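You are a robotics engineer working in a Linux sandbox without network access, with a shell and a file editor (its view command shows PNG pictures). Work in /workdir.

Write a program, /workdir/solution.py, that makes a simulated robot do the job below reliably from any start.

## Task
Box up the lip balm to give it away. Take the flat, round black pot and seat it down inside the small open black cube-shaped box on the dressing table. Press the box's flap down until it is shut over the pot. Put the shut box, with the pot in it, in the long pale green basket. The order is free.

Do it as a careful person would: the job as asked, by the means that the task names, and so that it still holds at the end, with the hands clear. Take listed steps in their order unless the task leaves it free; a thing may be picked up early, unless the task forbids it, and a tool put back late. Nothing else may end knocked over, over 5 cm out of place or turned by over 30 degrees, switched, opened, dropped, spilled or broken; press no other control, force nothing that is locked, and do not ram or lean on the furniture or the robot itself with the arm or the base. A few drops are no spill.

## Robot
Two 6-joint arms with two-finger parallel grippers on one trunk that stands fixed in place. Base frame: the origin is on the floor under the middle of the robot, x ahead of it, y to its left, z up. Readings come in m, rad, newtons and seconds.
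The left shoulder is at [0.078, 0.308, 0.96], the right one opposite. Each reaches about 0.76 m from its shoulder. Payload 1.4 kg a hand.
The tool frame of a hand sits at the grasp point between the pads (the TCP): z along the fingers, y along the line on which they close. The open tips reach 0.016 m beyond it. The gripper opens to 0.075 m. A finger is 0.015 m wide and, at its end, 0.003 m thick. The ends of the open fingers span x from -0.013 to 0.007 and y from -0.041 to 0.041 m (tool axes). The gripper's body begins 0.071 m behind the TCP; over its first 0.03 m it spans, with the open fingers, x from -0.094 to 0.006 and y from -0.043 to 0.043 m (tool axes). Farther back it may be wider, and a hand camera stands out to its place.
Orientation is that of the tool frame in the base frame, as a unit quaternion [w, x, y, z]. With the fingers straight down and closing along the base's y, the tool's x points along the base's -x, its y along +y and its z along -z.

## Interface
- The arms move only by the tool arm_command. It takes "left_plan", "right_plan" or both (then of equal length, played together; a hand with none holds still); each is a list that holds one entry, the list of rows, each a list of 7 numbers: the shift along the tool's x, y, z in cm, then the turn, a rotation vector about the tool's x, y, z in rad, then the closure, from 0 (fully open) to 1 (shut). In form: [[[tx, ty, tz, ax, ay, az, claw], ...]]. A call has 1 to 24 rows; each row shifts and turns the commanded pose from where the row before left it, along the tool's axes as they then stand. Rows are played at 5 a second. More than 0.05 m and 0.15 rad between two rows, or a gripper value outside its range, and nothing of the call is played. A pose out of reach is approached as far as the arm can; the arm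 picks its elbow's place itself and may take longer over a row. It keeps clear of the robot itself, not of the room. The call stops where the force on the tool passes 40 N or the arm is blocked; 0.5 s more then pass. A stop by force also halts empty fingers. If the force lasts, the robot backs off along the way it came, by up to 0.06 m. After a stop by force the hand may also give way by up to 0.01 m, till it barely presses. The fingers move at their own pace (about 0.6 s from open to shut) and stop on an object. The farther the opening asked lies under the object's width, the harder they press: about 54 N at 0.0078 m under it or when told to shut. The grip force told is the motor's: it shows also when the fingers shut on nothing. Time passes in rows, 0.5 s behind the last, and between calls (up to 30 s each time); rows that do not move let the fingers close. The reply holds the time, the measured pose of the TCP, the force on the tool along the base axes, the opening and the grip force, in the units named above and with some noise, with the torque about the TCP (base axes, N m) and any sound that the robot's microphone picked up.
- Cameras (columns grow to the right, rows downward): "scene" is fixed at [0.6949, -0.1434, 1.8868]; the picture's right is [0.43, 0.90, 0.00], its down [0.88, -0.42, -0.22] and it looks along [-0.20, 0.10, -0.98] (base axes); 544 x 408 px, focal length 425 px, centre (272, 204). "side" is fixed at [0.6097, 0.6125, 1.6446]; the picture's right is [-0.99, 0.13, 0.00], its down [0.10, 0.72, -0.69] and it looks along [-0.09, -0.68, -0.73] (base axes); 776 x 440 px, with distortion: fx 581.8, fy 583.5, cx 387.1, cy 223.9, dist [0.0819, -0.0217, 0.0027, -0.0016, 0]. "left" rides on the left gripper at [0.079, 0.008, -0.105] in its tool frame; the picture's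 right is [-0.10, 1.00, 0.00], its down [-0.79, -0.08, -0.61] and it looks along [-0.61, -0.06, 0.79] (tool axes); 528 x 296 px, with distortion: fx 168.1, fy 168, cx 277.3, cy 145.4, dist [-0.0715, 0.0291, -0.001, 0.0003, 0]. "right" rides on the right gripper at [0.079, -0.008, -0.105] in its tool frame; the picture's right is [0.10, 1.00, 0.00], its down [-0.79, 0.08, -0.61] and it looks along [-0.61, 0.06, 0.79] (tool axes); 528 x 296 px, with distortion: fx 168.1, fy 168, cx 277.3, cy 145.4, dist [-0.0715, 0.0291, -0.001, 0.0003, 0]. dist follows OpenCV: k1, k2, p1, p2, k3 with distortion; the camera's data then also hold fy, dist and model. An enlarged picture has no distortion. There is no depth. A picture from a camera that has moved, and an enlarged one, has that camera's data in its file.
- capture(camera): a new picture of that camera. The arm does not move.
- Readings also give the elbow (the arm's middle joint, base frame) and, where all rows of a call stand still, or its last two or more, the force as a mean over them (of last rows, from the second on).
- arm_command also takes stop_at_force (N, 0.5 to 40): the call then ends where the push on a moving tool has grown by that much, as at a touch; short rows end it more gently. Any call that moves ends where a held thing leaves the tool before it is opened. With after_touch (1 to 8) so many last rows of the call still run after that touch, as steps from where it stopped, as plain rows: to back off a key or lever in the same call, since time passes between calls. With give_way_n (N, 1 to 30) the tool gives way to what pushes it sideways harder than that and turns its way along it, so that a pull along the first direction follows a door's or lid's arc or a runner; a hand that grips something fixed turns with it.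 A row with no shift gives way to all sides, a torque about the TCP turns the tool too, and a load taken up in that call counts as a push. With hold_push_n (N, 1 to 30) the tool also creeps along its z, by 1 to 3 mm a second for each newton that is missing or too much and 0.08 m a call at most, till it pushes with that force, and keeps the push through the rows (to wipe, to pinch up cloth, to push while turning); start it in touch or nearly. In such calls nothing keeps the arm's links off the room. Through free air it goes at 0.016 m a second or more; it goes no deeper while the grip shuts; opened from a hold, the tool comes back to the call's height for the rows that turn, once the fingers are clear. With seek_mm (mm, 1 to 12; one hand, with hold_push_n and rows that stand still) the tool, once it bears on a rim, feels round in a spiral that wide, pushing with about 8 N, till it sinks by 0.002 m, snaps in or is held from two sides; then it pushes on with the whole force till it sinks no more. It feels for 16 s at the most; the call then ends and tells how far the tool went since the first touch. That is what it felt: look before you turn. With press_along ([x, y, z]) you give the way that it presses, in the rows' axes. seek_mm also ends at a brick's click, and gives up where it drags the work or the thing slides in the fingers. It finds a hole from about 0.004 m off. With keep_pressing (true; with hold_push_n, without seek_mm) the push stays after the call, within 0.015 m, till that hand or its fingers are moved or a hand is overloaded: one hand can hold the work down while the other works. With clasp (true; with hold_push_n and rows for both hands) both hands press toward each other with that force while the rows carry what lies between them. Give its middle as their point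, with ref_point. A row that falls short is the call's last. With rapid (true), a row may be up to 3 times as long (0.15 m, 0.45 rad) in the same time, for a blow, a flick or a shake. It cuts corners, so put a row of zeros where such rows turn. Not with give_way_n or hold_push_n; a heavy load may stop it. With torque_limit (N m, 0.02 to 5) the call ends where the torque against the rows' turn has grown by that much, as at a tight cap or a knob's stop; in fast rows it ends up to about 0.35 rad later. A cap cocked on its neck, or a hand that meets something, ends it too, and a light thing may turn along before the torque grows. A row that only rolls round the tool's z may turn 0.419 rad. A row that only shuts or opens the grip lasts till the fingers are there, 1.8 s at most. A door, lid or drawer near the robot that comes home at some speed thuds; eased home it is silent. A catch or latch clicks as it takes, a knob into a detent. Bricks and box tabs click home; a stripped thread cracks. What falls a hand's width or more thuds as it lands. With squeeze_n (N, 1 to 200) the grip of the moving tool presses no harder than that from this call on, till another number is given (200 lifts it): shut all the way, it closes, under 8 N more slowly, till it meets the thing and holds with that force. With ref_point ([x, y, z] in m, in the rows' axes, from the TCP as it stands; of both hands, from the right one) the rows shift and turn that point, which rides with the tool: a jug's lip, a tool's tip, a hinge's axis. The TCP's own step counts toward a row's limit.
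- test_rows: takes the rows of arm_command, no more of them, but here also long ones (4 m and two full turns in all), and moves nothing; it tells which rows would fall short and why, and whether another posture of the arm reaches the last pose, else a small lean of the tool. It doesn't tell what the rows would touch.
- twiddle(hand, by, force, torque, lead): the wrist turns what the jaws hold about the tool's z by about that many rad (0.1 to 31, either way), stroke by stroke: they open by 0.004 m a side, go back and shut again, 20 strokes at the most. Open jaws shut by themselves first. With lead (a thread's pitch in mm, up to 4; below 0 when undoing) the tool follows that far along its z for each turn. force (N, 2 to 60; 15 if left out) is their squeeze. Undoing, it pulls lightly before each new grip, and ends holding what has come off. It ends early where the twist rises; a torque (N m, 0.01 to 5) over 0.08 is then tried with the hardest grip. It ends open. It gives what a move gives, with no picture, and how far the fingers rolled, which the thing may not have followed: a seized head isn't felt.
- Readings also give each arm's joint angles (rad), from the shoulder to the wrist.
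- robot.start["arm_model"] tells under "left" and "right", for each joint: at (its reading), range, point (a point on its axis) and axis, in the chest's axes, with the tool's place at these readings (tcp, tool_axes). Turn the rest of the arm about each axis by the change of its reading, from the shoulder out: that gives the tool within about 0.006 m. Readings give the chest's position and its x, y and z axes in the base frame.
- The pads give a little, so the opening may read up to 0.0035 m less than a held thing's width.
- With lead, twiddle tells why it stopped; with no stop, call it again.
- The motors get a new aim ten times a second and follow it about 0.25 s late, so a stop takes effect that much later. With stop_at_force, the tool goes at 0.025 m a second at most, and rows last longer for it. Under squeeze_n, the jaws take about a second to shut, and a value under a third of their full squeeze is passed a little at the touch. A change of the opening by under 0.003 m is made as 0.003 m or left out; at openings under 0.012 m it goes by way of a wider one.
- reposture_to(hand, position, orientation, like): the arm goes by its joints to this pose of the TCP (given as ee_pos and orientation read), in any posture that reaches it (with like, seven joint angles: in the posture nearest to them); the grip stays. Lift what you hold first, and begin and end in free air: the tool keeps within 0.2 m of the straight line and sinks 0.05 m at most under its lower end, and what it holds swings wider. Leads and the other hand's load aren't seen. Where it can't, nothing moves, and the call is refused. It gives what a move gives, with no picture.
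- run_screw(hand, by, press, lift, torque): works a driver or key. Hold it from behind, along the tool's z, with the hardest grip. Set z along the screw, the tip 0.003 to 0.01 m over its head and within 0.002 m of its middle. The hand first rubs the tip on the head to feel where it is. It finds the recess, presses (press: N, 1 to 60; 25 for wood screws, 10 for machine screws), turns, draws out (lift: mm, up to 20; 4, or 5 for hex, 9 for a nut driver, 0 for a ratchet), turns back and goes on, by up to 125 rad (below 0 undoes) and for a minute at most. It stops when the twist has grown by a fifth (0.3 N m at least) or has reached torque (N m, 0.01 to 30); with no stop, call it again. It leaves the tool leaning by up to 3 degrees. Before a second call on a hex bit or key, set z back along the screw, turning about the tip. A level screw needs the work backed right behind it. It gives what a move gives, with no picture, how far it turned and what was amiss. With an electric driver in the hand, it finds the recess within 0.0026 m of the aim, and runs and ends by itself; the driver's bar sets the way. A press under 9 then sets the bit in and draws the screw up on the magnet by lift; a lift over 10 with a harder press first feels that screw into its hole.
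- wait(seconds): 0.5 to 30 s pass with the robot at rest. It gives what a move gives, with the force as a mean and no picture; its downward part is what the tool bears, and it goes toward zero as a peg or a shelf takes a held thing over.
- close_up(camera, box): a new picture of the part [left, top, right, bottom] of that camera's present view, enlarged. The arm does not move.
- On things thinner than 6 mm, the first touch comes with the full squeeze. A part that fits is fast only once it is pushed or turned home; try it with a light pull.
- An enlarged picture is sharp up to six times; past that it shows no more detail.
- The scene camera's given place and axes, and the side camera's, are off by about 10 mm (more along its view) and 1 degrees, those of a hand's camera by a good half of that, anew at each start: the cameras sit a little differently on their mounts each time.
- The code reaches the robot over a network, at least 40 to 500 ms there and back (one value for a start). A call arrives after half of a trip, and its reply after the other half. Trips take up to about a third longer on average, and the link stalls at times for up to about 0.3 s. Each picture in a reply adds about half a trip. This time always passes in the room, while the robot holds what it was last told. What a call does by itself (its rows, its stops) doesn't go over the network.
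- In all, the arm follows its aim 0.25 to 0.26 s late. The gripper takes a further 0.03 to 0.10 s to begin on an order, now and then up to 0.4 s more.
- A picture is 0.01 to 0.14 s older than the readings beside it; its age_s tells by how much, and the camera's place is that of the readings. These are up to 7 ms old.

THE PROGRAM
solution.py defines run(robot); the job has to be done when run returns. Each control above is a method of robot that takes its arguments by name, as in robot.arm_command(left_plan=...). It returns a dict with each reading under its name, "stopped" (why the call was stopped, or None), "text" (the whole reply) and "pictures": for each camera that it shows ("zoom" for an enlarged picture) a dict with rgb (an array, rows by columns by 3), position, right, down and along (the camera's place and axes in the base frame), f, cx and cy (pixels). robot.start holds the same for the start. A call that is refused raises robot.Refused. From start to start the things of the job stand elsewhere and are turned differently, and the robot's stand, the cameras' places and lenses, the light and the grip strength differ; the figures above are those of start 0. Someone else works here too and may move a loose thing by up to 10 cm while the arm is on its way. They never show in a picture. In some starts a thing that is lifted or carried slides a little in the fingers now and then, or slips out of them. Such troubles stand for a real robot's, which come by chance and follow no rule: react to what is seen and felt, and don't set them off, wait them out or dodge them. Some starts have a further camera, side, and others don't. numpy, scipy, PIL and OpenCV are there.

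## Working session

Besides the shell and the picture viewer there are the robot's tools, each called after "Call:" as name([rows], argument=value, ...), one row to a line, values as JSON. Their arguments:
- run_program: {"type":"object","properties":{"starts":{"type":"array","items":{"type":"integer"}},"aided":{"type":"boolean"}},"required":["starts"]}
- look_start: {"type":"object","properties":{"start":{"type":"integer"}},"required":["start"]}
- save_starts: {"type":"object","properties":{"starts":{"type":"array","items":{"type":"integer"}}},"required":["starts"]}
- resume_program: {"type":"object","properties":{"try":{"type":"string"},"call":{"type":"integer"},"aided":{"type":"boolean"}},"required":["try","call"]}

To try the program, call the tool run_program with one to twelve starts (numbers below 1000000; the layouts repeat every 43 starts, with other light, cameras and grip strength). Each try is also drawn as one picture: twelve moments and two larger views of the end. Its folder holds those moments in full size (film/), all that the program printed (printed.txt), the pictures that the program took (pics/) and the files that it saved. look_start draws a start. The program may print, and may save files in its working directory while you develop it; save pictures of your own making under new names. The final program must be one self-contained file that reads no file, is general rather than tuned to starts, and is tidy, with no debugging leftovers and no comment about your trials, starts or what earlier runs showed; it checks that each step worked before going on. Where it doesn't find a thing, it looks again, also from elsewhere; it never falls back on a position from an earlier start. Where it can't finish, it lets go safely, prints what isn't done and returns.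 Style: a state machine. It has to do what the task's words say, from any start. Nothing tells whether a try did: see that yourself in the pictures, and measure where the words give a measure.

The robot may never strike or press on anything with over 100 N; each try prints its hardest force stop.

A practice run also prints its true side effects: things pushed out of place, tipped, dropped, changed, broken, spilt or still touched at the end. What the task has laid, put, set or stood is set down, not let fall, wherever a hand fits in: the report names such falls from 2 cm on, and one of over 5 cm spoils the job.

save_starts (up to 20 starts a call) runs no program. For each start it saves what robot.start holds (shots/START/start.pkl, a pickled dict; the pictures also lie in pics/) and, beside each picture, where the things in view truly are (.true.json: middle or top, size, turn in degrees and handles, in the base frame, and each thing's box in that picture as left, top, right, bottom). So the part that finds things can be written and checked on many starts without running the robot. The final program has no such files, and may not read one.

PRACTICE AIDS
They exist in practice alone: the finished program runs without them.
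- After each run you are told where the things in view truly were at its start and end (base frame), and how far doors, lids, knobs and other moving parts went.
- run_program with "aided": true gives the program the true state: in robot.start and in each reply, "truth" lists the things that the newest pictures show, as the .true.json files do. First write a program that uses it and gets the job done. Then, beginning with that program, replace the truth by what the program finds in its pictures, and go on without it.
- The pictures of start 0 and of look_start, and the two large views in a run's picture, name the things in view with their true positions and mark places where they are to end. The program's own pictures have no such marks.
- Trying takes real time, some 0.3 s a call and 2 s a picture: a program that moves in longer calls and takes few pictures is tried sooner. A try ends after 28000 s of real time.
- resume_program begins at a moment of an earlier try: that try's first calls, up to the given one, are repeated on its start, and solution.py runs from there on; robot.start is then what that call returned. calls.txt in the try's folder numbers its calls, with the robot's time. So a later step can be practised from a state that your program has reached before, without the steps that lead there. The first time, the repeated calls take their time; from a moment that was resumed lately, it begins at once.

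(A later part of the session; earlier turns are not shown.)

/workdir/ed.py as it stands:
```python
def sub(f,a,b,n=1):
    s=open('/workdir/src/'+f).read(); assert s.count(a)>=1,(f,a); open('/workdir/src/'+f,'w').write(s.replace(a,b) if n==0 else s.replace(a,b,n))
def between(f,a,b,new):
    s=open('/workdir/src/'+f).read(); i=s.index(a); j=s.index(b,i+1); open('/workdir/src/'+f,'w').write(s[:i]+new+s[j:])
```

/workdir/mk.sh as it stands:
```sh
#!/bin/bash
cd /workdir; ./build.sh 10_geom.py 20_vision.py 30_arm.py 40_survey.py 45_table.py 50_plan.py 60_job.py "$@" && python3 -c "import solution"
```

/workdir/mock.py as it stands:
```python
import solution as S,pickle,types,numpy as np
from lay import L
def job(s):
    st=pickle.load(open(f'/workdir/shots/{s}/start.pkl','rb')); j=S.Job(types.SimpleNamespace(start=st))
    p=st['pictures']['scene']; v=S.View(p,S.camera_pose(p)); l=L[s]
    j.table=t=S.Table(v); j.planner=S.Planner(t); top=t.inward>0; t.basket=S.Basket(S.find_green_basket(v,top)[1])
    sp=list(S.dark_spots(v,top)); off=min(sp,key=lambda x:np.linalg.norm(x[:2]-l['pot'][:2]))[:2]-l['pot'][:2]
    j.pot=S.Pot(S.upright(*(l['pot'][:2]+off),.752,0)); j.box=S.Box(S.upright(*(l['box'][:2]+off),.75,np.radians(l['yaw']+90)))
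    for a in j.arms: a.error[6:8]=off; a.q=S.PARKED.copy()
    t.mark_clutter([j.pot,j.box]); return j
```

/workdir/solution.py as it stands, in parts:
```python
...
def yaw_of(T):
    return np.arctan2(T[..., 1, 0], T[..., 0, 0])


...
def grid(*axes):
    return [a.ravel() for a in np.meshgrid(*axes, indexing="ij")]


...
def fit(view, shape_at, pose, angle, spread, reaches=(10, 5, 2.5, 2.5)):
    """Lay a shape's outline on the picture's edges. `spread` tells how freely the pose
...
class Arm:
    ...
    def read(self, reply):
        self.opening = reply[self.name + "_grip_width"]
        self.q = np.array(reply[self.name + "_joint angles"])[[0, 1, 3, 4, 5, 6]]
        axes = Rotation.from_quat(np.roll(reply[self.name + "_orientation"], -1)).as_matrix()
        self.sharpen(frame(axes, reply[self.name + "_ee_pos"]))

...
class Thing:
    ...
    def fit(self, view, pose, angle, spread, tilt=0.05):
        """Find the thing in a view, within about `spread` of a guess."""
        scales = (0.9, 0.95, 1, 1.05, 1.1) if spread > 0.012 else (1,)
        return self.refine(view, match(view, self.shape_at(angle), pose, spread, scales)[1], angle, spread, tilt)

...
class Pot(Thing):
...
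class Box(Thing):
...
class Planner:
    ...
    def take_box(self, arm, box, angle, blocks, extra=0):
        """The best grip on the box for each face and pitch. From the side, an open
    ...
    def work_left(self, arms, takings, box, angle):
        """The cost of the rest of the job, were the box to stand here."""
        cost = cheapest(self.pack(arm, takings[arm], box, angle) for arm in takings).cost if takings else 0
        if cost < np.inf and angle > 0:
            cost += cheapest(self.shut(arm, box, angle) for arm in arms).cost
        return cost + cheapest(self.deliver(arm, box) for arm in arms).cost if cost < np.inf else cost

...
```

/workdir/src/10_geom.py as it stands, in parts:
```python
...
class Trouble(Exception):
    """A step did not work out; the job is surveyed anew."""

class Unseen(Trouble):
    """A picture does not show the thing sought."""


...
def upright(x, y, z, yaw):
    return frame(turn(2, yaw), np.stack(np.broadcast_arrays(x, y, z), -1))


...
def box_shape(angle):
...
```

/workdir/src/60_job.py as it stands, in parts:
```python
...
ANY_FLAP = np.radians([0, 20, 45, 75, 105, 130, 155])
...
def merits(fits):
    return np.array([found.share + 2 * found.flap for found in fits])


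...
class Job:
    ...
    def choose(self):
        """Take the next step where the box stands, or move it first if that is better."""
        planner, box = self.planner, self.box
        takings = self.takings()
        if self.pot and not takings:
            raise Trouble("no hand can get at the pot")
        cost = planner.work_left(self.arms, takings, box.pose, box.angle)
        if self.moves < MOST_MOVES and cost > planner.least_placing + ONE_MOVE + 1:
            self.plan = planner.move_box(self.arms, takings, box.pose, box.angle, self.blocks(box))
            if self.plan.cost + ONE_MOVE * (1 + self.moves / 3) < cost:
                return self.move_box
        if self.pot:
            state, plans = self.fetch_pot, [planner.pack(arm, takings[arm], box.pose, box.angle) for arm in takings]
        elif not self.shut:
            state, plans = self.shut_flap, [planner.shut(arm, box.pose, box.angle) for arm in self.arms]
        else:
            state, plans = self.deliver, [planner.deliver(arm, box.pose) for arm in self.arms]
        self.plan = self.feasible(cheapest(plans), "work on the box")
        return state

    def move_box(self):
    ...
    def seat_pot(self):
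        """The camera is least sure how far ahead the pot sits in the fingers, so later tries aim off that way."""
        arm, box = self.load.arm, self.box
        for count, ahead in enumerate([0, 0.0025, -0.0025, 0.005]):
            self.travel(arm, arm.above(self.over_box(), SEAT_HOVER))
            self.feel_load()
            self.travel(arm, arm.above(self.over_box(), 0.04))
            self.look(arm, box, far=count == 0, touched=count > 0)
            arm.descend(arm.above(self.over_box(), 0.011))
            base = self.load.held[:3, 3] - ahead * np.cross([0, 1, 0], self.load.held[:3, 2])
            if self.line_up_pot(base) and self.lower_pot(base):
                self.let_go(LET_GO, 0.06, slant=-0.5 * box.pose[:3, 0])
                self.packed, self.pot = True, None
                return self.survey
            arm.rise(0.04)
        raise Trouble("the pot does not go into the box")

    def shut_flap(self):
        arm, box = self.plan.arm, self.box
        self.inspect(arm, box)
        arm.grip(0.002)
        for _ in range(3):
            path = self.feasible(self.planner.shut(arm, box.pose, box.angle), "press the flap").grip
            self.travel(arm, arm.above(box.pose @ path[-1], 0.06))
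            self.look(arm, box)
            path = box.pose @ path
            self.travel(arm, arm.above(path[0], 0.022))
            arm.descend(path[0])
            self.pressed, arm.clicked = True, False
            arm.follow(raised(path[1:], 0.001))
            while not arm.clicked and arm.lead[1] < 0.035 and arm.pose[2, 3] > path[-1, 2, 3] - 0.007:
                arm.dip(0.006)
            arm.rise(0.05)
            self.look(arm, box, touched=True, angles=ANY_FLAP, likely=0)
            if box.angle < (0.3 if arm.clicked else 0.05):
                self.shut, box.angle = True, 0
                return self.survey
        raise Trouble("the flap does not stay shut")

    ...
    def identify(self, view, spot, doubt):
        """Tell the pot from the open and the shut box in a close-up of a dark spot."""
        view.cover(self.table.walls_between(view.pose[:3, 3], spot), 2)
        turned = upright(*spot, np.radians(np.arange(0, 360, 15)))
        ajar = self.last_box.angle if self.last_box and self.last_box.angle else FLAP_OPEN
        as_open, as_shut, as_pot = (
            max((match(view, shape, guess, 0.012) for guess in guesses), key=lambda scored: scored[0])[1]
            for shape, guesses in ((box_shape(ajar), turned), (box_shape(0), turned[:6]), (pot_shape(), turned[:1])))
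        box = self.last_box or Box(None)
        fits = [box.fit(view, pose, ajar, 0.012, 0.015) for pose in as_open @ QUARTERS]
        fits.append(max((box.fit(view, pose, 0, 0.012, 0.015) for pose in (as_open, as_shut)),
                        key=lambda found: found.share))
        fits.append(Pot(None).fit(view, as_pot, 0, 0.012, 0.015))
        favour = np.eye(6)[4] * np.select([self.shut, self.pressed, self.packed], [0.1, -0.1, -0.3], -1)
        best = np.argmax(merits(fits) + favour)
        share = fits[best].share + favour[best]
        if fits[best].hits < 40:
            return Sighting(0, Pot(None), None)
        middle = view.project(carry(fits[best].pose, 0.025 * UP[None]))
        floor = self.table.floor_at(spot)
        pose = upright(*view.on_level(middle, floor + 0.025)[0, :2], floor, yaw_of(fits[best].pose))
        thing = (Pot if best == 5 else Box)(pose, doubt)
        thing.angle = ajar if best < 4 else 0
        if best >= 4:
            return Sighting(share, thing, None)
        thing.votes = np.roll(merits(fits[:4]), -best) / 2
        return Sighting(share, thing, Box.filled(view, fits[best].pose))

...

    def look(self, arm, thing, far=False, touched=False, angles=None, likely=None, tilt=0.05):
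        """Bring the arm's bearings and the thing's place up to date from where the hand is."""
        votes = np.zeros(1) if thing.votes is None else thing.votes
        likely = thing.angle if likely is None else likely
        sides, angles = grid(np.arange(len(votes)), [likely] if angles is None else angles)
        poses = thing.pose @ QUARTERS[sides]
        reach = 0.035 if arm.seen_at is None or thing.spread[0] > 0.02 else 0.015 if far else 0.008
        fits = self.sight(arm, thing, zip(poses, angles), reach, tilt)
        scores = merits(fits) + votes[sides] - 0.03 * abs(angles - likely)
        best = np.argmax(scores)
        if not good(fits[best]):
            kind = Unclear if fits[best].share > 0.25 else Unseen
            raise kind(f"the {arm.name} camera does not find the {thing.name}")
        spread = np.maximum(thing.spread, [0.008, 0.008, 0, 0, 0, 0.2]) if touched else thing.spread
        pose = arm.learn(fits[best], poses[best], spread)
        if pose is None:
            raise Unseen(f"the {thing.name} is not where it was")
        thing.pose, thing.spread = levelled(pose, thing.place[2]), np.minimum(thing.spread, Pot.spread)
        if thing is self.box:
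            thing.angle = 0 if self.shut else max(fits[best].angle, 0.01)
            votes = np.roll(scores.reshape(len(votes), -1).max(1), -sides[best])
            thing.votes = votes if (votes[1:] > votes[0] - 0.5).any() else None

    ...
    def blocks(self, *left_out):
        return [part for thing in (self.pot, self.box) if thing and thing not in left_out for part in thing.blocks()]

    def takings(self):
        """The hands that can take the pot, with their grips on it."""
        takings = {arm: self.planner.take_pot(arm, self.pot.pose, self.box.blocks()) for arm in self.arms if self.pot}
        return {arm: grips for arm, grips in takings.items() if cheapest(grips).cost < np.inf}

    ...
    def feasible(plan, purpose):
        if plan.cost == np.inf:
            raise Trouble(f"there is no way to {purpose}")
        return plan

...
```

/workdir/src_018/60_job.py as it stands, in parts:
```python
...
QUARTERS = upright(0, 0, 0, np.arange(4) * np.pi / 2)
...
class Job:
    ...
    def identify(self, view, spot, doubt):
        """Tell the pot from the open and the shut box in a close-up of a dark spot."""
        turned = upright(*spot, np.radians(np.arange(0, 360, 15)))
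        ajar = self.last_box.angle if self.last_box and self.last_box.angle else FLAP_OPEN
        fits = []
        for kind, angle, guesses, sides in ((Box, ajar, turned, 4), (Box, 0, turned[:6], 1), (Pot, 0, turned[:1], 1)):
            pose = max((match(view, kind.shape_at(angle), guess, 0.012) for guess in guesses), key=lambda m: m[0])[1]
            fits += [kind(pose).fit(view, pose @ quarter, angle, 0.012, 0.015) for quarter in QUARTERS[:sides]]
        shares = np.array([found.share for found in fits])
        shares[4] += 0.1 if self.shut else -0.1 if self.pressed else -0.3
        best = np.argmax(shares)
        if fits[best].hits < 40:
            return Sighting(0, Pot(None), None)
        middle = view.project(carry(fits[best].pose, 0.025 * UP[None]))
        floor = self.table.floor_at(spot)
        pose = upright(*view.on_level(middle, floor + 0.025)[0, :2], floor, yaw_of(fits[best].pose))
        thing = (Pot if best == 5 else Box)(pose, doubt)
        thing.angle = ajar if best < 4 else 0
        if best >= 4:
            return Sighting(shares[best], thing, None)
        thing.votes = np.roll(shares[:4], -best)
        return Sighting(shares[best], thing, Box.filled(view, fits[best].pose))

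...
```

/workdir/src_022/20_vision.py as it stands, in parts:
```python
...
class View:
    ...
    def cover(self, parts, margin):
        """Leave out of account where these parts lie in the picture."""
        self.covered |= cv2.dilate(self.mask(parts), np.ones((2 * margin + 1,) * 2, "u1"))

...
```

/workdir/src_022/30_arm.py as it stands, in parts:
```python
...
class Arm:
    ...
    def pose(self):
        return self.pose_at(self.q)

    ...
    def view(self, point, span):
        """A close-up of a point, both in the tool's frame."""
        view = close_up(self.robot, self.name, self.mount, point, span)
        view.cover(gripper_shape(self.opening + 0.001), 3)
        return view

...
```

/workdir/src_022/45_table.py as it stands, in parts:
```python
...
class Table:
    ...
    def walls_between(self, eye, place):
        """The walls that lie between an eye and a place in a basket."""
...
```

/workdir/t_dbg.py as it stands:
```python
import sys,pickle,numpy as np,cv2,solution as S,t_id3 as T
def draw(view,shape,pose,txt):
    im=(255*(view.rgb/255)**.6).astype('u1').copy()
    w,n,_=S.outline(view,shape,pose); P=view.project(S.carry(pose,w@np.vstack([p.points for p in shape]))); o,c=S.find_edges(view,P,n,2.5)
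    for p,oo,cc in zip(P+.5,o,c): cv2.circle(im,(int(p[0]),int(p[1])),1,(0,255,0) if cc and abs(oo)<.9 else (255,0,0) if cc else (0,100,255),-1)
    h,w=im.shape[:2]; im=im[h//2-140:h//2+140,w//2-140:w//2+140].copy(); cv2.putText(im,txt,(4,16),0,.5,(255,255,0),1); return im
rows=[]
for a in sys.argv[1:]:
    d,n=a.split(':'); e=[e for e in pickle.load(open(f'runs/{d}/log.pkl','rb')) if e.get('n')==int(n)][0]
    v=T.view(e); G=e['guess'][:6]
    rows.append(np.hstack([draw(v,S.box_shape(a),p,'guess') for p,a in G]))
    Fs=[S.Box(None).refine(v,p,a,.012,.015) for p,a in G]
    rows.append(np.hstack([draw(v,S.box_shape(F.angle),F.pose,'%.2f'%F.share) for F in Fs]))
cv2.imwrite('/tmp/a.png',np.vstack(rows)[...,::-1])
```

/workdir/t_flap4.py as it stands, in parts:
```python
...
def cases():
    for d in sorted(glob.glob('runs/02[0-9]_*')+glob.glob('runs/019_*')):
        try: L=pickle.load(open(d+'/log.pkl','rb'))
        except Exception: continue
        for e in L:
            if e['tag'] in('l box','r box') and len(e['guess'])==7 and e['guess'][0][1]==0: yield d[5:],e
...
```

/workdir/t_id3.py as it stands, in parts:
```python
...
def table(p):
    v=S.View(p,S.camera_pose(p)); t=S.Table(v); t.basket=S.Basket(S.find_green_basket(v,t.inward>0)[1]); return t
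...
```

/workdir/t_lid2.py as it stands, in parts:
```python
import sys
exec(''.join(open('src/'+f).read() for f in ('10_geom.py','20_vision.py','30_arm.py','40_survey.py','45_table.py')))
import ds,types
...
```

View /tmp/a.png

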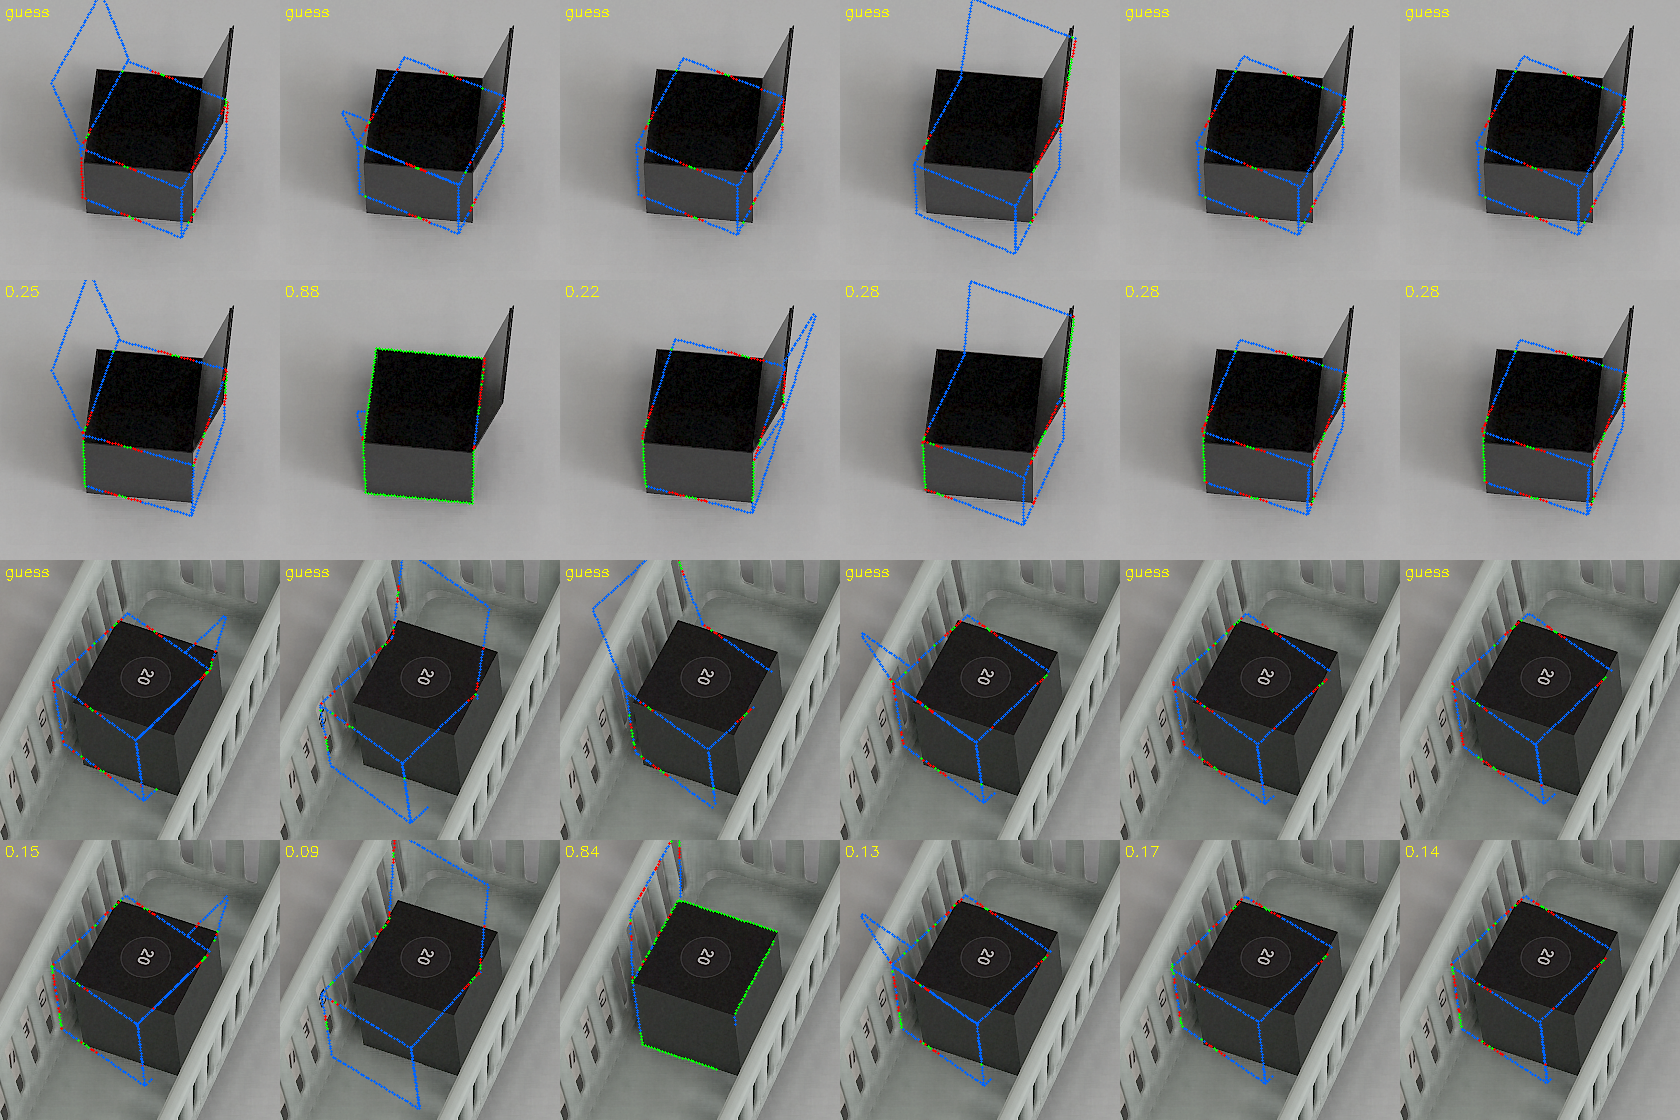

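```bash
cd /workdir && export OMP_NUM_THREADS=1 OPENBLAS_NUM_THREADS=1 && python3 - <<'E'
from ed import *
between('60_job.py','        as_open, as_shut, as_pot = (','        favour = np.eye(6)','''        fit_box = partial((self.last_box or Box(None)).fit, view, spread=0.012, tilt=0.015)
        fits = [fit_box(pose, ajar) for pose in turned] + [fit_box(pose, 0) for pose in turned[:6]]
        rough = fits[merits(fits).argmax()]
        poses = (rough.pose if rough.hits else turned[0]) @ QUARTERS
        fits = [fit_box(pose, ajar) for pose in poses] + [fit_box(poses[0], 0)]
        fits.append(Pot(None).fit(view, turned[0], 0, 0.012, 0.015))
''')
sub('60_job.py','angles=ANY_FLAP, likely=0)','angles=ANY_FLAP, toward_shut=0.35 if arm.clicked else 0.06)')
sub('60_job.py','angles=None, likely=None, tilt=0.05','angles=None, toward_shut=0, tilt=0.05')
sub('60_job.py','''        likely = thing.angle if likely is None else likely
        sides, angles = grid(np.arange(len(votes)), [likely] if angles is None else angles)
''','''        sides, angles = grid(np.arange(len(votes)), [thing.angle] if angles is None else angles)
''')
sub('60_job.py','0.03 * abs(angles - likely)','0.03 * abs(angles - thing.angle) - toward_shut * angles')
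E
./mk.sh; grep -n "def identify" -A32 solution.py | head -40; (time timeout 3000 python3 t_id3.py '02[1-3]_*') > /tmp/id3.txt 2>&1 &
sleep 1; cd /workdir; cat > t_160.py <<'E'
import mock,solution as S,numpy as np
j=mock.job(160%43); p=j.planner; tk=j.takings(); b=j.box
print({a.name:[round(x.cost,1) for x in tk[a]] for a in tk})
print('seat',p.seat_pot(j.arms[0],b.pose,b.angle)[0].round(1))
print('work',p.work_left(j.arms,tk,b.pose,b.angle),p.least_placing)
print([(g.arm.name,round(g.cost,1),g.width) for a in j.arms for g in p.take_box(a,b.pose,b.angle,j.blocks(b))])
m=p.move_box(j.arms,tk,b.pose,b.angle,j.blocks(b)); print(m.cost,m.arm.name,m.goal[:3,3],np.degrees(S.yaw_of(m.goal)),p.work_left(j.arms,tk,m.goal,b.angle))
E
python3 t_160.py
```

```text
1369:    def identify(self, view, spot, doubt):
1370-        """Tell the pot from the open and the shut box in a close-up of a dark spot."""
1371-        view.cover(self.table.walls_between(view.pose[:3, 3], spot), 2)
1372-        turned = upright(*spot, np.radians(np.arange(0, 360, 15)))
1373-        ajar = self.last_box.angle if self.last_box and self.last_box.angle else FLAP_OPEN
1374-        fit_box = partial((self.last_box or Box(None)).fit, view, spread=0.012, tilt=0.015)
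1375-        fits = [fit_box(pose, ajar) for pose in turned] + [fit_box(pose, 0) for pose in turned[:6]]
1376-        rough = fits[merits(fits).argmax()]
1377-        poses = (rough.pose if rough.hits else turned[0]) @ QUARTERS
1378-        fits = [fit_box(pose, ajar) for pose in poses] + [fit_box(poses[0], 0)]
1379-        fits.append(Pot(None).fit(view, turned[0], 0, 0.012, 0.015))
1380-        favour = np.eye(6)[4] * np.select([self.shut, self.pressed, self.packed], [0.1, -0.1, -0.3], -1)
1381-        best = np.argmax(merits(fits) + favour)
1382-        share = fits[best].share + favour[best]
1383-        if fits[best].hits < 40:
1384-            return Sighting(0, Pot(None), None)
1385-        middle = view.project(carry(fits[best].pose, 0.025 * UP[None]))
1386-        floor = self.table.floor_at(spot)
1387-        pose = upright(*view.on_level(middle, floor + 0.025)[0, :2], floor, yaw_of(fits[best].pose))
1388-        thing = (Pot if best == 5 else Box)(pose, doubt)
1389-        thing.angle = ajar if best < 4 else 0
1390-        if best >= 4:
1391-            return Sighting(share, thing, None)
1392-        thing.votes = np.roll(merits(fits[:4]), -best) / 2
1393-        return Sighting(share, thing, Box.filled(view, fits[best].pose))
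1394-
1395-    def recognise_box(self):
1396-        """A box that stands where it was left has its hinge where it was."""
1397-        box, last = self.box, self.last_box
1398-        if last is None:
1399-            return
1400-        change = wrap(yaw_of(last.pose) - yaw_of(box.pose))
1401-        if np.linalg.norm(box.place - last.place) > 0.02 + box.spread[0] or abs(wrap(change, np.pi / 2)) > 0.3:
{'left': [np.float64(inf), np.float64(inf), np.float64(0.0), np.float64(0.0), np.float64(0.0), np.float64(0.2), np.float64(0.3), np.float64(0.6), np.float64(1.0), np.float64(4.9), np.float64(inf)]}
seat [inf inf inf inf inf inf inf inf inf inf inf]
work inf 0
[('left', np.float64(5.2), 0.0432), ('left', np.float64(0.6), 0.0432), ('left', np.float64(0.6), 0.0432), ('left', np.float64(1.1), 0.0432), ('left', np.float64(2.0), 0.0432), ('left', np.float64(2.4), 0.0432), ('left', np.float64(4.7), 0.0432), ('left', np.float64(12.5), 0.001), ('left', np.float64(11.6), 0.001), ('left', np.float64(12.0), 0.001), ('left', np.float64(11.0), 0.001), ('right', np.float64(21.4), 0.0432), ('right', np.float64(20.9), 0.0432), ('right', np.float64(24.6), 0.0432), ('right', np.float64(2.4), 0.001), ('right', np.float64(2.5), 0.001), ('right', np.float64(2.7), 0.001), ('right', np.float64(2.9), 0.001), ('right', np.float64(3.3), 0.001), ('right', np.float64(3.8), 0.001), ('right', np.float64(7.4), 0.001)]
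13.409281723993292 right [ 0.555 -0.14   0.75 ] 14.999999999999998 5.914175945189353
```

```bash
cd /workdir && python3 - <<'E'
from ed import *
sub('10_geom.py','''class Unseen(Trouble):''','''class Awkward(Trouble):
    """A step cannot be done with the box standing as it does."""


class Unseen(Trouble):''')
sub('60_job.py','''        cost = planner.work_left(self.arms, takings, box.pose, box.angle)
''','''        cost = planner.work_left(self.arms, takings, box.pose, box.angle) + 10 * isinstance(self.trouble, Awkward)
        self.trouble = None
''')
sub('60_job.py','raise Trouble("the pot does not go into the box")','raise Awkward("the pot does not go into the box")')
sub('60_job.py','raise Trouble("the flap does not stay shut")','raise Awkward("the flap does not stay shut")')
sub('60_job.py','raise Trouble(f"there is no way to {purpose}")','raise Awkward(f"there is no way to {purpose}")')
E
sleep 500; cat /tmp/id3.txt
```

```text
021_start39 15 scene box box 0.66 yaw 1 False False
021_start40 12 scene basket box 0.59 yaw 177 False False
021_start40 29 side basket box 0.68 yaw 90 None False
021_start40 34 hand pot pot 0.00 yaw 0 None True
021_start40 37 hand other box 0.59 yaw 0 None False
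021_start40 56 hand pot pot 0.00 yaw 0 None True
021_start40 114 hand basket pot 0.00 yaw 0 None False
022_start61 43 scene basket box 0.30 yaw 1 True True
022_start61 45 scene basket box 0.38 yaw 2 True True
022_start83 44 scene basket pot 0.00 yaw 0 None True
023_start138 17 scene box box 0.53 yaw 180 True False
023_start138 32 scene box box 0.47 yaw 180 True True
023_start182 31 scene box box 0.87 yaw 179 True False
023_start182 34 scene box box 0.87 yaw 179 True False
023_start83 50 scene basket pot 0.00 yaw 0 None True
('hand', 'basket') 1 [0. 0. 0. 0.] t 1.0
('hand', 'other') 14 [0.   0.   0.   0.59] t 0.9
('hand', 'pot') 6 [0.   0.   0.93 0.96] t 1.0
('scene', 'basket') 39 [0.   0.38 1.25 1.5 ] t 1.1
('scene', 'box') 136 [0.47 0.97 1.14 1.47] t 1.1
('scene', 'other') 48 [0.   0.   0.29 0.55] t 1.1
('scene', 'pot') 32 [0.87 0.92 1.05 1.11] t 0.9
('scene', 'shut') 41 [1.23 1.31 1.39 1.72] t 1.1
('side', 'basket') 1 [0.68 0.68 0.68 0.68] t 1.3
('side', 'box') 1 [0.94 0.94 0.94 0.94] t 1.2
('side', 'other') 3 [0.   0.   0.   0.36] t 1.0
('side', 'pot') 2 [0.85 0.85 0.86 0.86] t 1.1

real	4m56.775s
user	9m35.065s
sys	0m1.305s
```

```bash
cd /workdir && export OMP_NUM_THREADS=1 OPENBLAS_NUM_THREADS=1 && cat > t_id4.py <<'E'
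import sys,types,solution as S,numpy as np,t_id3 as T,cv2
from functools import partial
from t_dbg2 import draw
np.set_printoptions(precision=2,suppress=True,linewidth=200)
rows=[]
for a in sys.argv[1:]:
    d,n=a.split(':'); c=[c for c in T.cases(d) if c['e']['n']==int(n)]
    if not c: print('no',a); continue
    c=c[0]; e=c['e']; v=T.view(e); t=T.table(e['cap']); v.cover(t.walls_between(v.pose[:3,3],c['spot']),2)
    b=S.Box(None); b.angle=0 if c['shut'] else b.angle
    turned=S.upright(*c['spot'],np.radians(np.arange(0,360,15))); f=partial(b.fit,v,spread=.012,tilt=.015)
    F=[f(p,S.FLAP_OPEN) for p in turned]+[f(p,0) for p in turned[:6]]
    print(a,'true yaw',e['truth']['lip balm box']['yaw']+90,'\n',np.array([x.share for x in F]),'\n',S.merits(F))
    o=np.argsort(-S.merits(F))[:3]; g=[F[i] for i in o]+sorted(F[24:],key=lambda x:-x.share)[:1]
    g+=[f(g[0].pose,g[0].angle),f(g[0].pose,0)]
    rows.append(np.hstack([draw(v,S.box_shape(x.angle),x.pose,'%.2f %.2f %.0f'%(x.share,x.flap,np.degrees(S.yaw_of(x.pose)))) if x.hits else np.zeros((280,280,3),'u1') for x in g]))
cv2.imwrite('/tmp/a.png',np.vstack(rows)[...,::-1])
E
sed -n '1,6p' t_dbg.py > t_dbg2.py; python3 t_id4.py 022_start61:43 022_start83:44 023_start138:17 023_start138:32
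```

```text
022_start61:43 true yaw 219.0 
 [0.   0.   0.   0.   0.   0.   0.   0.   0.   0.   0.   0.   0.   0.   0.   0.   0.   0.   0.   0.1  0.26 0.28 0.15 0.12 0.4  0.45 1.09 1.08 0.38 0.38] 
 [0.   0.   0.   0.   0.   0.   0.   0.   0.   0.   0.   0.   0.   0.   0.   0.   0.   0.   0.   0.85 1.11 1.2  0.94 0.58 0.41 0.45 1.11 1.1  0.39 0.38]
022_start83:44 true yaw 267.0 
 [0.   0.   0.   0.   0.06 0.02 0.02 0.02 0.01 0.03 0.03 0.03 0.   0.02 0.01 0.05 0.06 0.29 0.23 0.18 0.05 0.06 0.07 0.   0.02 0.02 0.02 0.03 0.06 0.59] 
 [ 0.    0.    0.    0.    0.15  0.04  0.01  0.01  0.01  0.02  0.01  0.    0.   -0.22 -0.16  0.06  0.22  0.57  0.59  0.64  0.92  0.94  0.88  0.    0.02  0.02  0.02  0.03  0.06  0.59]
023_start138:17 true yaw -30.0 
 [0.11 0.11 0.09 0.69 0.69 0.69 0.09 0.07 0.13 0.35 0.36 0.54 0.08 0.05 0.08 0.71 0.71 0.72 0.09 0.04 0.07 0.77 0.76 0.67 0.   0.   0.   0.   0.   0.  ] 
 [ 0.06  0.05 -0.02  0.13  0.13  0.13 -0.33 -0.25  0.29  0.35  0.34  0.98 -0.41 -0.13  0.03  0.54  0.55  0.56  0.05  0.03  0.07  0.78  0.77  0.66  0.    0.    0.    0.    0.    0.  ]
023_start138:32 true yaw -31.0 
 [0.1  0.07 0.05 0.73 0.79 0.74 0.09 0.07 0.06 0.33 0.35 0.46 0.08 0.06 0.12 0.79 0.8  0.76 0.08 0.04 0.09 0.84 0.86 0.67 0.   0.   0.   0.   0.   0.  ] 
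 [ 0.05 -0.02 -0.02  0.18  0.25  0.19 -0.33 -0.06  0.23  0.06  0.37  1.04 -0.4  -0.12  0.08  0.61  0.62  0.58  0.04  0.03  0.09  0.85  0.87  0.79  0.    0.    0.    0.    0.    0.  ]
```

View /tmp/a.png

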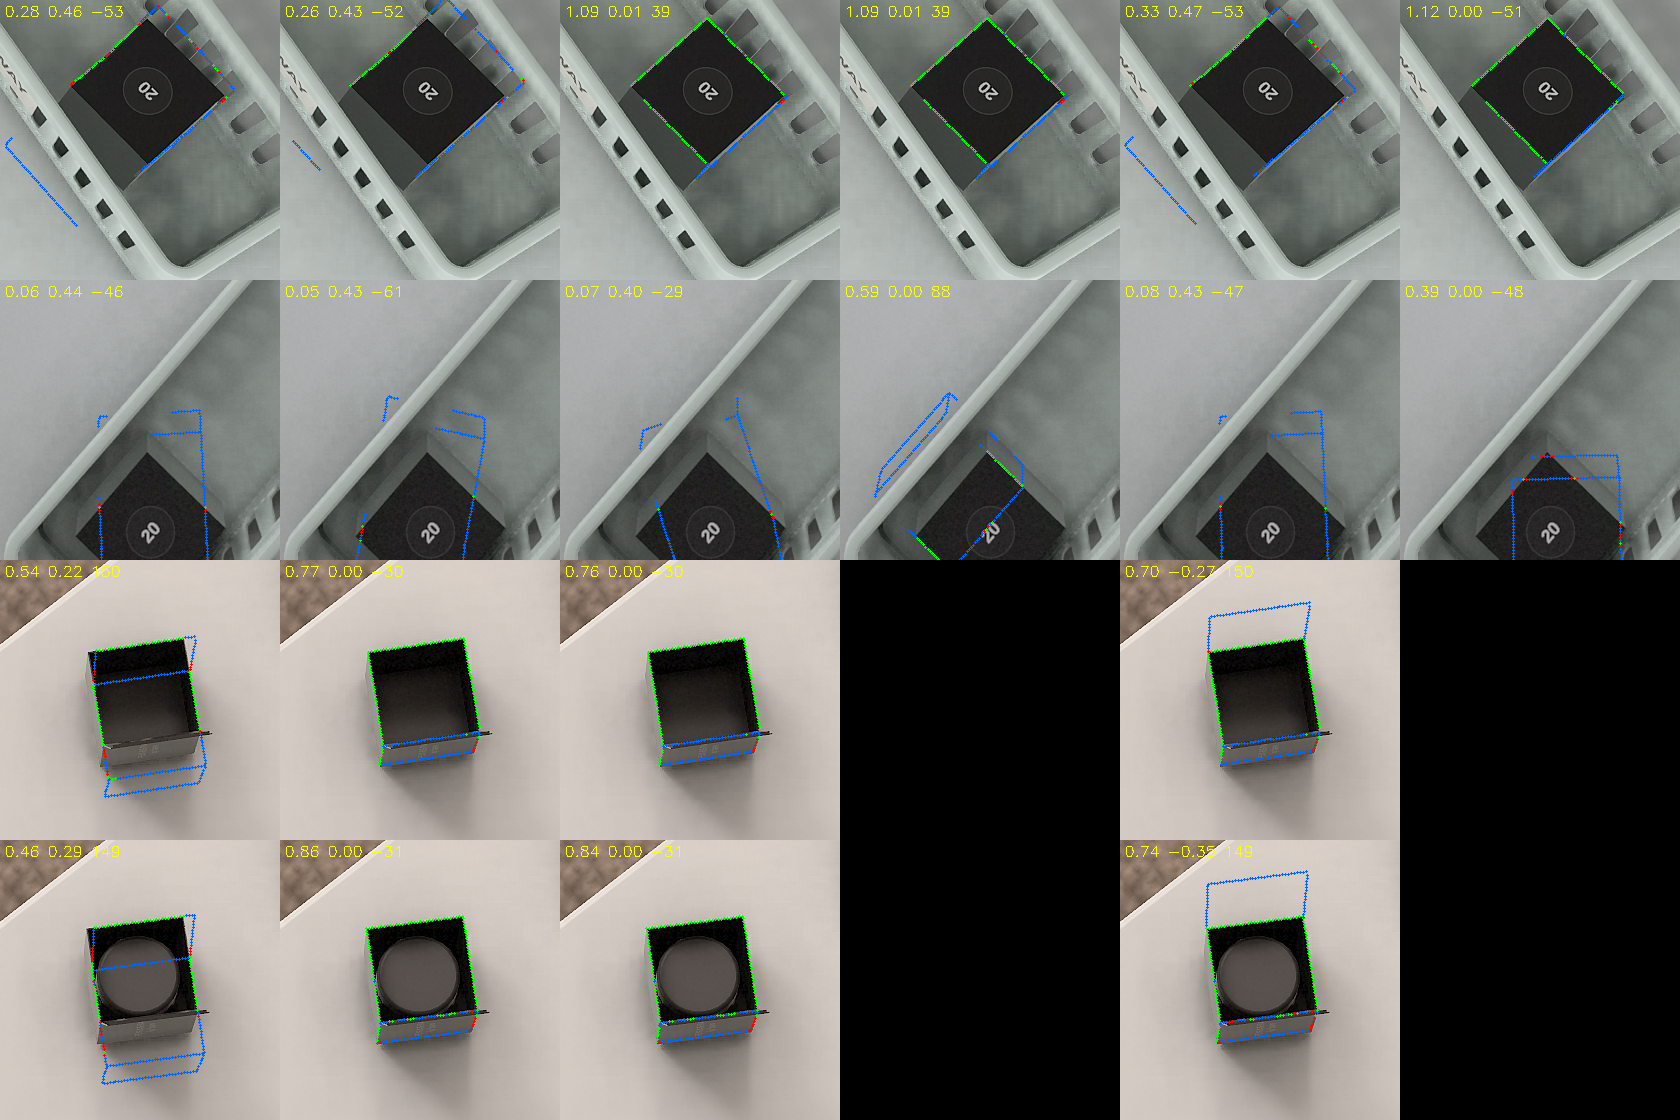

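```bash
cd /workdir && export OMP_NUM_THREADS=1 OPENBLAS_NUM_THREADS=1 && python3 - <<'E'
from ed import *
between('60_job.py','        fit_box = partial((self.last_box','        fits.append(Pot(None)','''        box = self.last_box or Box(None)
        body = max((box.fit(view, pose, angle, 0.014, 0.015) for angle, poses in ((ajar, turned), (0, turned[:6]))
                    for pose in poses), key=lambda found: found.share)
        poses = (body.pose if body.hits else turned[0]) @ QUARTERS
        fits = [box.fit(view, pose, angle, 0.002, 0.015) for pose, angle in zip([*poses, poses[0]], [ajar] * 4 + [0])]
''')
sub('60_job.py','angle, 0.014, 0.015)','angle, 0.012, 0.015)')
E
./mk.sh; time timeout 575 python3 t_id3.py '02[1-3]_*'
```

```text
021_start39 15 scene box box 0.68 yaw 1 False False
021_start40 12 scene basket box 0.76 yaw 1 True False
021_start40 29 side basket box 0.67 yaw 90 None False
021_start40 34 hand pot pot 0.00 yaw 0 None True
021_start40 56 hand pot pot 0.00 yaw 0 None True
021_start40 114 hand basket pot 0.00 yaw 0 None False
022_start38 15 scene box box 0.40 yaw 90 True False
022_start83 44 scene basket pot 0.00 yaw 0 None True
023_start182 31 scene box box 0.87 yaw 179 True False
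023_start182 34 scene box box 0.87 yaw 179 True False
023_start83 50 scene basket pot 0.00 yaw 0 None True
('hand', 'basket') 1 [0. 0. 0. 0.] t 0.9
('hand', 'other') 14 [0.   0.   0.   0.32] t 0.9
('hand', 'pot') 6 [0.   0.   0.93 0.96] t 0.9
('scene', 'basket') 39 [0.   1.01 1.25 1.5 ] t 1.0
('scene', 'box') 136 [0.4  0.97 1.14 1.47] t 1.0
('scene', 'other') 48 [0.   0.   0.26 0.57] t 1.1
('scene', 'pot') 32 [0.87 0.92 1.05 1.11] t 0.9
('scene', 'shut') 41 [1.23 1.33 1.39 1.72] t 1.0
('side', 'basket') 1 [0.67 0.67 0.67 0.67] t 0.9
('side', 'box') 1 [0.94 0.94 0.94 0.94] t 1.2
('side', 'other') 3 [0.   0.   0.   0.37] t 0.8
('side', 'pot') 2 [0.85 0.85 0.86 0.86] t 1.0
real	4m44.142s
user	9m11.624s
sys	0m1.212s
```

```bash
cd /workdir && export OMP_NUM_THREADS=1 OPENBLAS_NUM_THREADS=1 && sed -i 's/o=np.argsort(-S.merits(F))\[:3\]/o=np.argsort([-x.share for x in F])[:3]/' t_id4.py && python3 t_id4.py 022_start38:15 023_start182:31 021_start39:15 023_start83:50; grep -n -B3 -A6 "#50 scene" runs/023_start83/out.txt | cut -c1-200;  grep -n -B3 -A6 "#15 scene" runs/022_start38/out.txt | cut -c1-200
```

```text
022_start38:15 true yaw 181.0 
 [0.41 0.42 0.06 0.05 0.14 0.57 0.58 0.62 0.06 0.04 0.16 0.48 0.5  0.52 0.06 0.08 0.07 0.08 0.41 0.43 0.07 0.06 0.06 0.07 0.   0.   0.   0.   0.   0.  ] 
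 [0.51 0.51 0.11 0.06 0.16 0.58 0.58 0.63 0.04 0.01 0.14 0.55 0.58 0.6  0.12 0.58 0.66 0.8  1.4  1.4  0.63 0.61 0.51 0.17 0.   0.   0.   0.   0.   0.  ]
023_start182:31 true yaw -75.0 
 [0.73 0.73 0.73 0.06 0.05 0.06 0.86 0.86 0.88 0.07 0.06 0.07 0.73 0.73 0.73 0.06 0.07 0.05 0.84 0.84 0.56 0.04 0.05 0.08 0.   0.   0.   0.   0.   0.  ] 
 [ 0.75  0.74  0.74  0.26  0.11  0.11  1.46  1.46  1.49 -0.01 -0.05 -0.05  0.22  0.22  0.22  0.    0.04  0.1   1.08  1.08  0.34  0.19  0.24  0.28  0.    0.    0.    0.    0.    0.  ]
021_start39:15 true yaw -75.0 
 [0.6  0.6  0.61 0.08 0.06 0.07 0.56 0.33 0.   0.06 0.06 0.06 0.61 0.61 0.63 0.09 0.07 0.05 0.69 0.67 0.59 0.06 0.06 0.06 0.   0.   0.   0.   0.   0.  ] 
 [ 0.34  0.26  0.27 -0.15 -0.26 -0.58 -0.16  0.29  0.   -0.46 -0.33 -0.06  0.38  0.38  0.39  0.04  0.05  0.05  0.69  0.68  0.63  0.05  0.08  0.07  0.    0.    0.    0.    0.    0.  ]
023_start83:50 true yaw 267.0 
 [0.   0.   0.   0.   0.02 0.02 0.01 0.02 0.01 0.   0.04 0.   0.01 0.02 0.   0.02 0.07 0.26 0.   0.   0.05 0.08 0.08 0.   0.02 0.02 0.02 0.03 0.04 0.04] 
 [ 0.    0.    0.    0.    0.1   0.02  0.    0.02  0.01  0.    0.02  0.   -0.1  -0.14  0.    0.    0.2   0.55  0.    0.    0.93  0.95  0.78  0.    0.02  0.02  0.02  0.03  0.04  0.04]
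142-SURVEY t=310 real=400 
143-    #48 scene 0.99 0.62 0.69 0.43 0.94 0.94 0.23 hits 140 fl 102 sd [0.7 1.  2.8]
144-    #49 scene 0.07 0.07 0.09 0.24 0.09 0.07 0.20 hits 37 fl 105 sd [2.6 1.2 6.5]
145:    #50 scene 1.00 0.53 0.72 0.48 0.94 0.94 0.15 hits 141 fl 102 sd [0.7 0.9 2.7]
146-  pot None box (array([ 737.4, -279.7,  752. ]), -2, 0, False) packed True shut True | pot=([0.728, -0.269, 0.766], -149.0, 0) box=([0.727, -0.268, 0.773], 177.0, 0) flap=0.0
147-FINISH t=317 real=412 
148-Done: the pot is in the shut box, and the box is in the green basket.
37-    filled 0.013
38-    #13 scene 1.34 0.42 0.97 1.18 1.07 1.11 0.17 hits 237 fl 105 sd [0.2 0.8 1.6]
39-    #14 scene 0.04 0.03 0.04 0.03 0.05 0.05 0.94 hits 126 fl 0 sd [0.5 0.7 3.5]
40:    #15 scene 0.41 1.04 1.17 1.30 1.15 1.11 - hits 205 fl 105 sd [0.2 0.8 1.6]
41-  pot [643.  131.9 752. ] box (array([ 594.9, -261.6,  750. ]), -179, 105, array([78.9, 26.6, 36.3, 59.5])) packed False shut False | pot=([0.63, 0.15, 0.764], -90.0, 0) box=([0.579, -0.237, 0.77],
42-GET_BEARINGS t=93 real=101 
43-    #16 r box 0.98 0.64 0.50 0.54 hits 124 fl 105 sd [0.6 0.2 0.7]
44-      miss [ 14.9 -27.2  -4.4  -0.5  -1.    0.1] yaw -179
45-    #17 l box 1.11 hits 149 fl 105 sd [0.4 0.4 0.4]
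46-      miss [ 16.2 -20.5   3.7   1.7  -1.3   1.3] yaw -179
```

View /tmp/a.png

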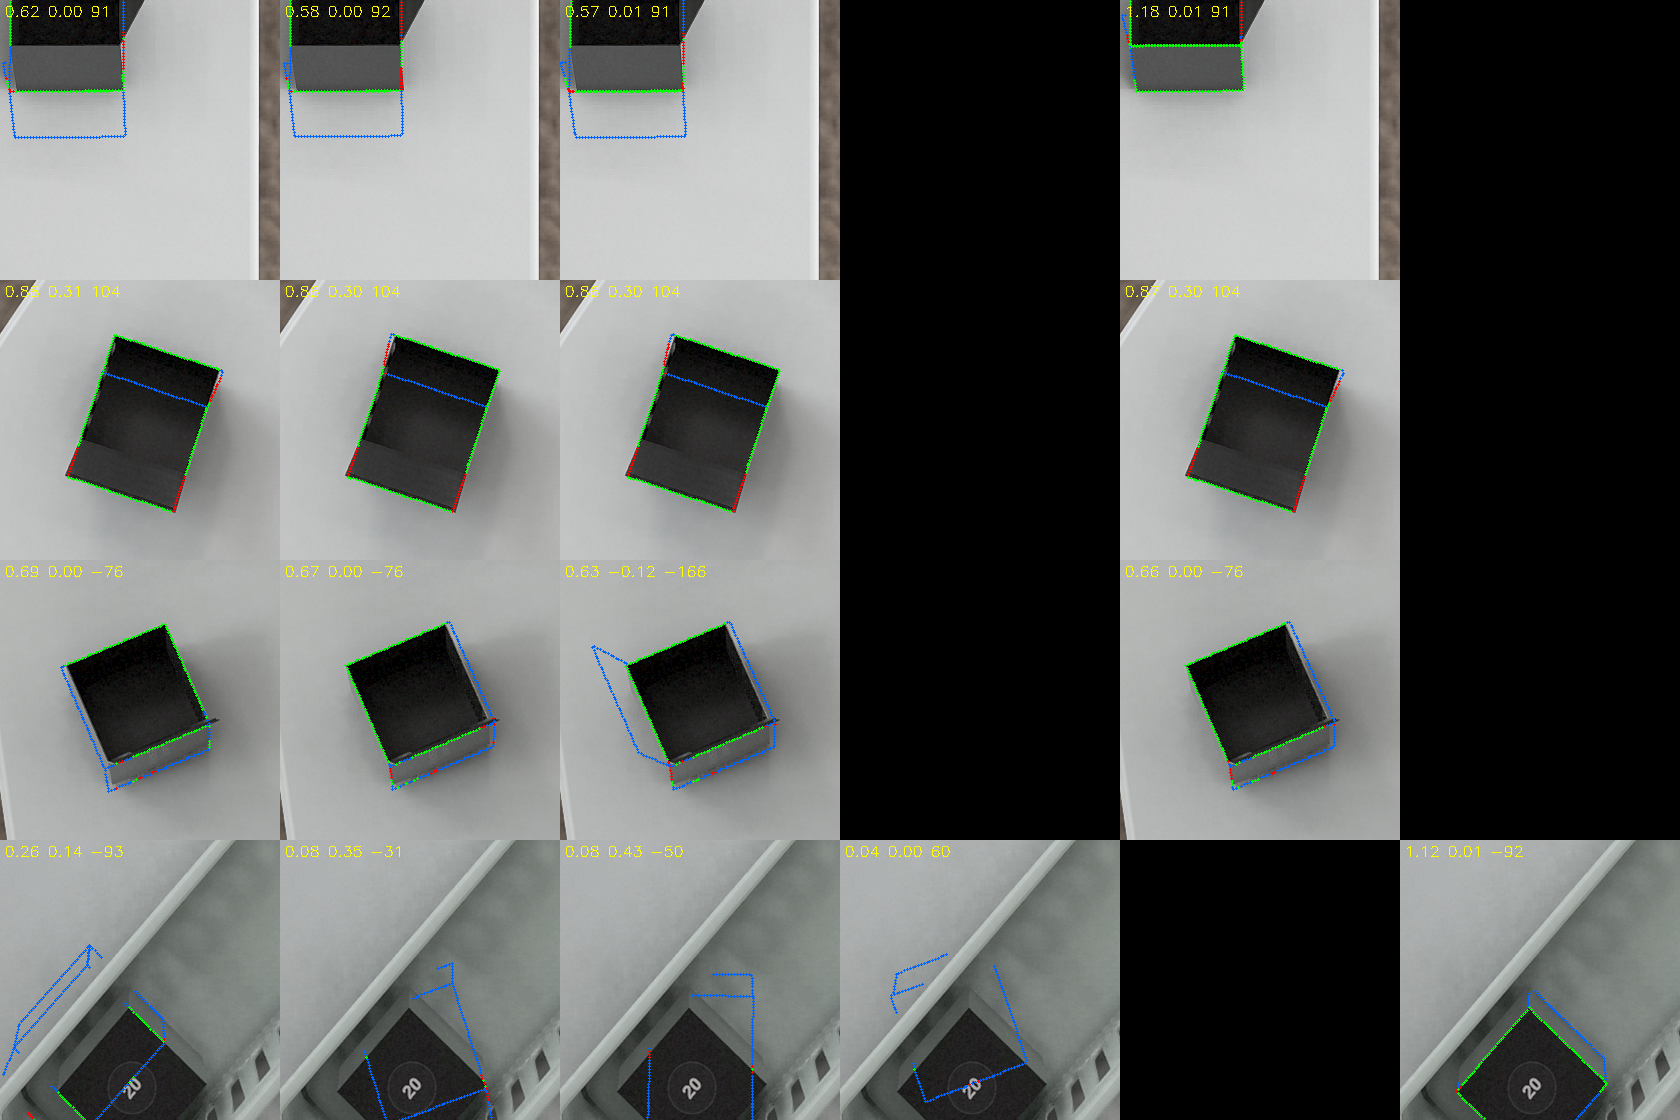

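```bash
cd /workdir && for d in runs/01[5-9]_* runs/02*; do f=$d/out.txt; [ -f $f ] || continue; s=$(grep -c "Slipped" $f); p=$(grep "Slipped" $f | grep -c "left arm"); last=$(grep -o "pot=([^)]*)" $f | tail -1); tilts=$(grep "^  pot " $f | grep -o "pot=([^)]*)" | sed 's/.*, //;s/)//' | uniq | tr '\n' ' '); [ $s -gt 0 ] && echo "$d slips=$s left=$p $last tilts: $tilts $(grep -o '^Done\|^Not done' $f)"; done; ls -d runs/01[5-9]_* runs/02* | wc -l
```

```text
runs/017_start11 slips=3 left=3 pot=([0.603, 0.105, 0.764], -101.0, 0) tilts: 0  Not done
runs/017_start9 slips=1 left=0 pot=([0.603, -0.292, 0.766], -113.0, 0) tilts: 0  Done
runs/018_start18 slips=1 left=1 pot=([0.731, 0.178, 0.768], -15.0, 180) tilts: 0 180  Not done
runs/020_start33 slips=1 left=1 pot=([0.681, -0.248, 0.77], 33.0, 180) tilts: 0 180  Done
runs/020_start35 slips=1 left=0 pot=([0.531, -0.146, 0.766], 123.0, 0) tilts: 0  Done
runs/020_start37 slips=2 left=0 pot=([0.649, -0.347, 0.773], -149.0, 90) tilts: 0 90  Done
runs/021_start38 slips=2 left=0 pot=([0.703, -0.394, 0.766], 179.0, 0) tilts: 0  Done
runs/021_start40 slips=1 left=1 pot=([0.625, 0.145, 0.764], -86.0, 0) tilts: 0  Not done
runs/021_start41 slips=2 left=1 pot=([0.619, -0.236, 0.772], 120.0, 90) tilts: 0 90  Done
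runs/022_start105 slips=1 left=1 pot=([0.555, -0.232, 0.766], 124.0, 0) tilts: 0  Done
runs/022_start40 slips=1 left=0 pot=([0.731, -0.266, 0.766], -149.0, 0) tilts: 0  Done
runs/023_start149 slips=3 left=0 pot=([0.602, -0.105, 0.766], -96.0, 0) tilts: 0  Done
runs/023_start182 slips=1 left=0 pot=([0.592, -0.183, 0.766], -81.0, 0) tilts: 0  Done
runs/023_start38 slips=1 left=1 pot=([0.704, -0.396, 0.766], 125.0, 0) tilts: 0  Done
88
```

```bash
cd /workdir && ./mk.sh && awk 'length>120{print FILENAME":"FNR": "length}' src/[1-6]*.py; python3 -m pyflakes solution.py 2>&1 | head; python3 - <<'E'
import re,ast
s=open('/workdir/solution.py').read()
names=set()
for n in ast.walk(ast.parse(s)):
    if isinstance(n,(ast.FunctionDef,ast.ClassDef)): names.add(n.name)
    if isinstance(n,ast.Name) and n.id.isupper(): names.add(n.id)
print([n for n in names if len(re.findall(r'\b'+n+r'\b',s))<2]); print(len(s.splitlines()),len(s))
E
```

```text
src/50_plan.py:62: 135
src/50_plan.py:130: 127
src/50_plan.py:132: 124
src/50_plan.py:192: 125
src/50_plan.py:197: 124
src/50_plan.py:238: 126
src/60_job.py:345: 122
python3.13: No module named pyflakes
[]
1623 80424
```

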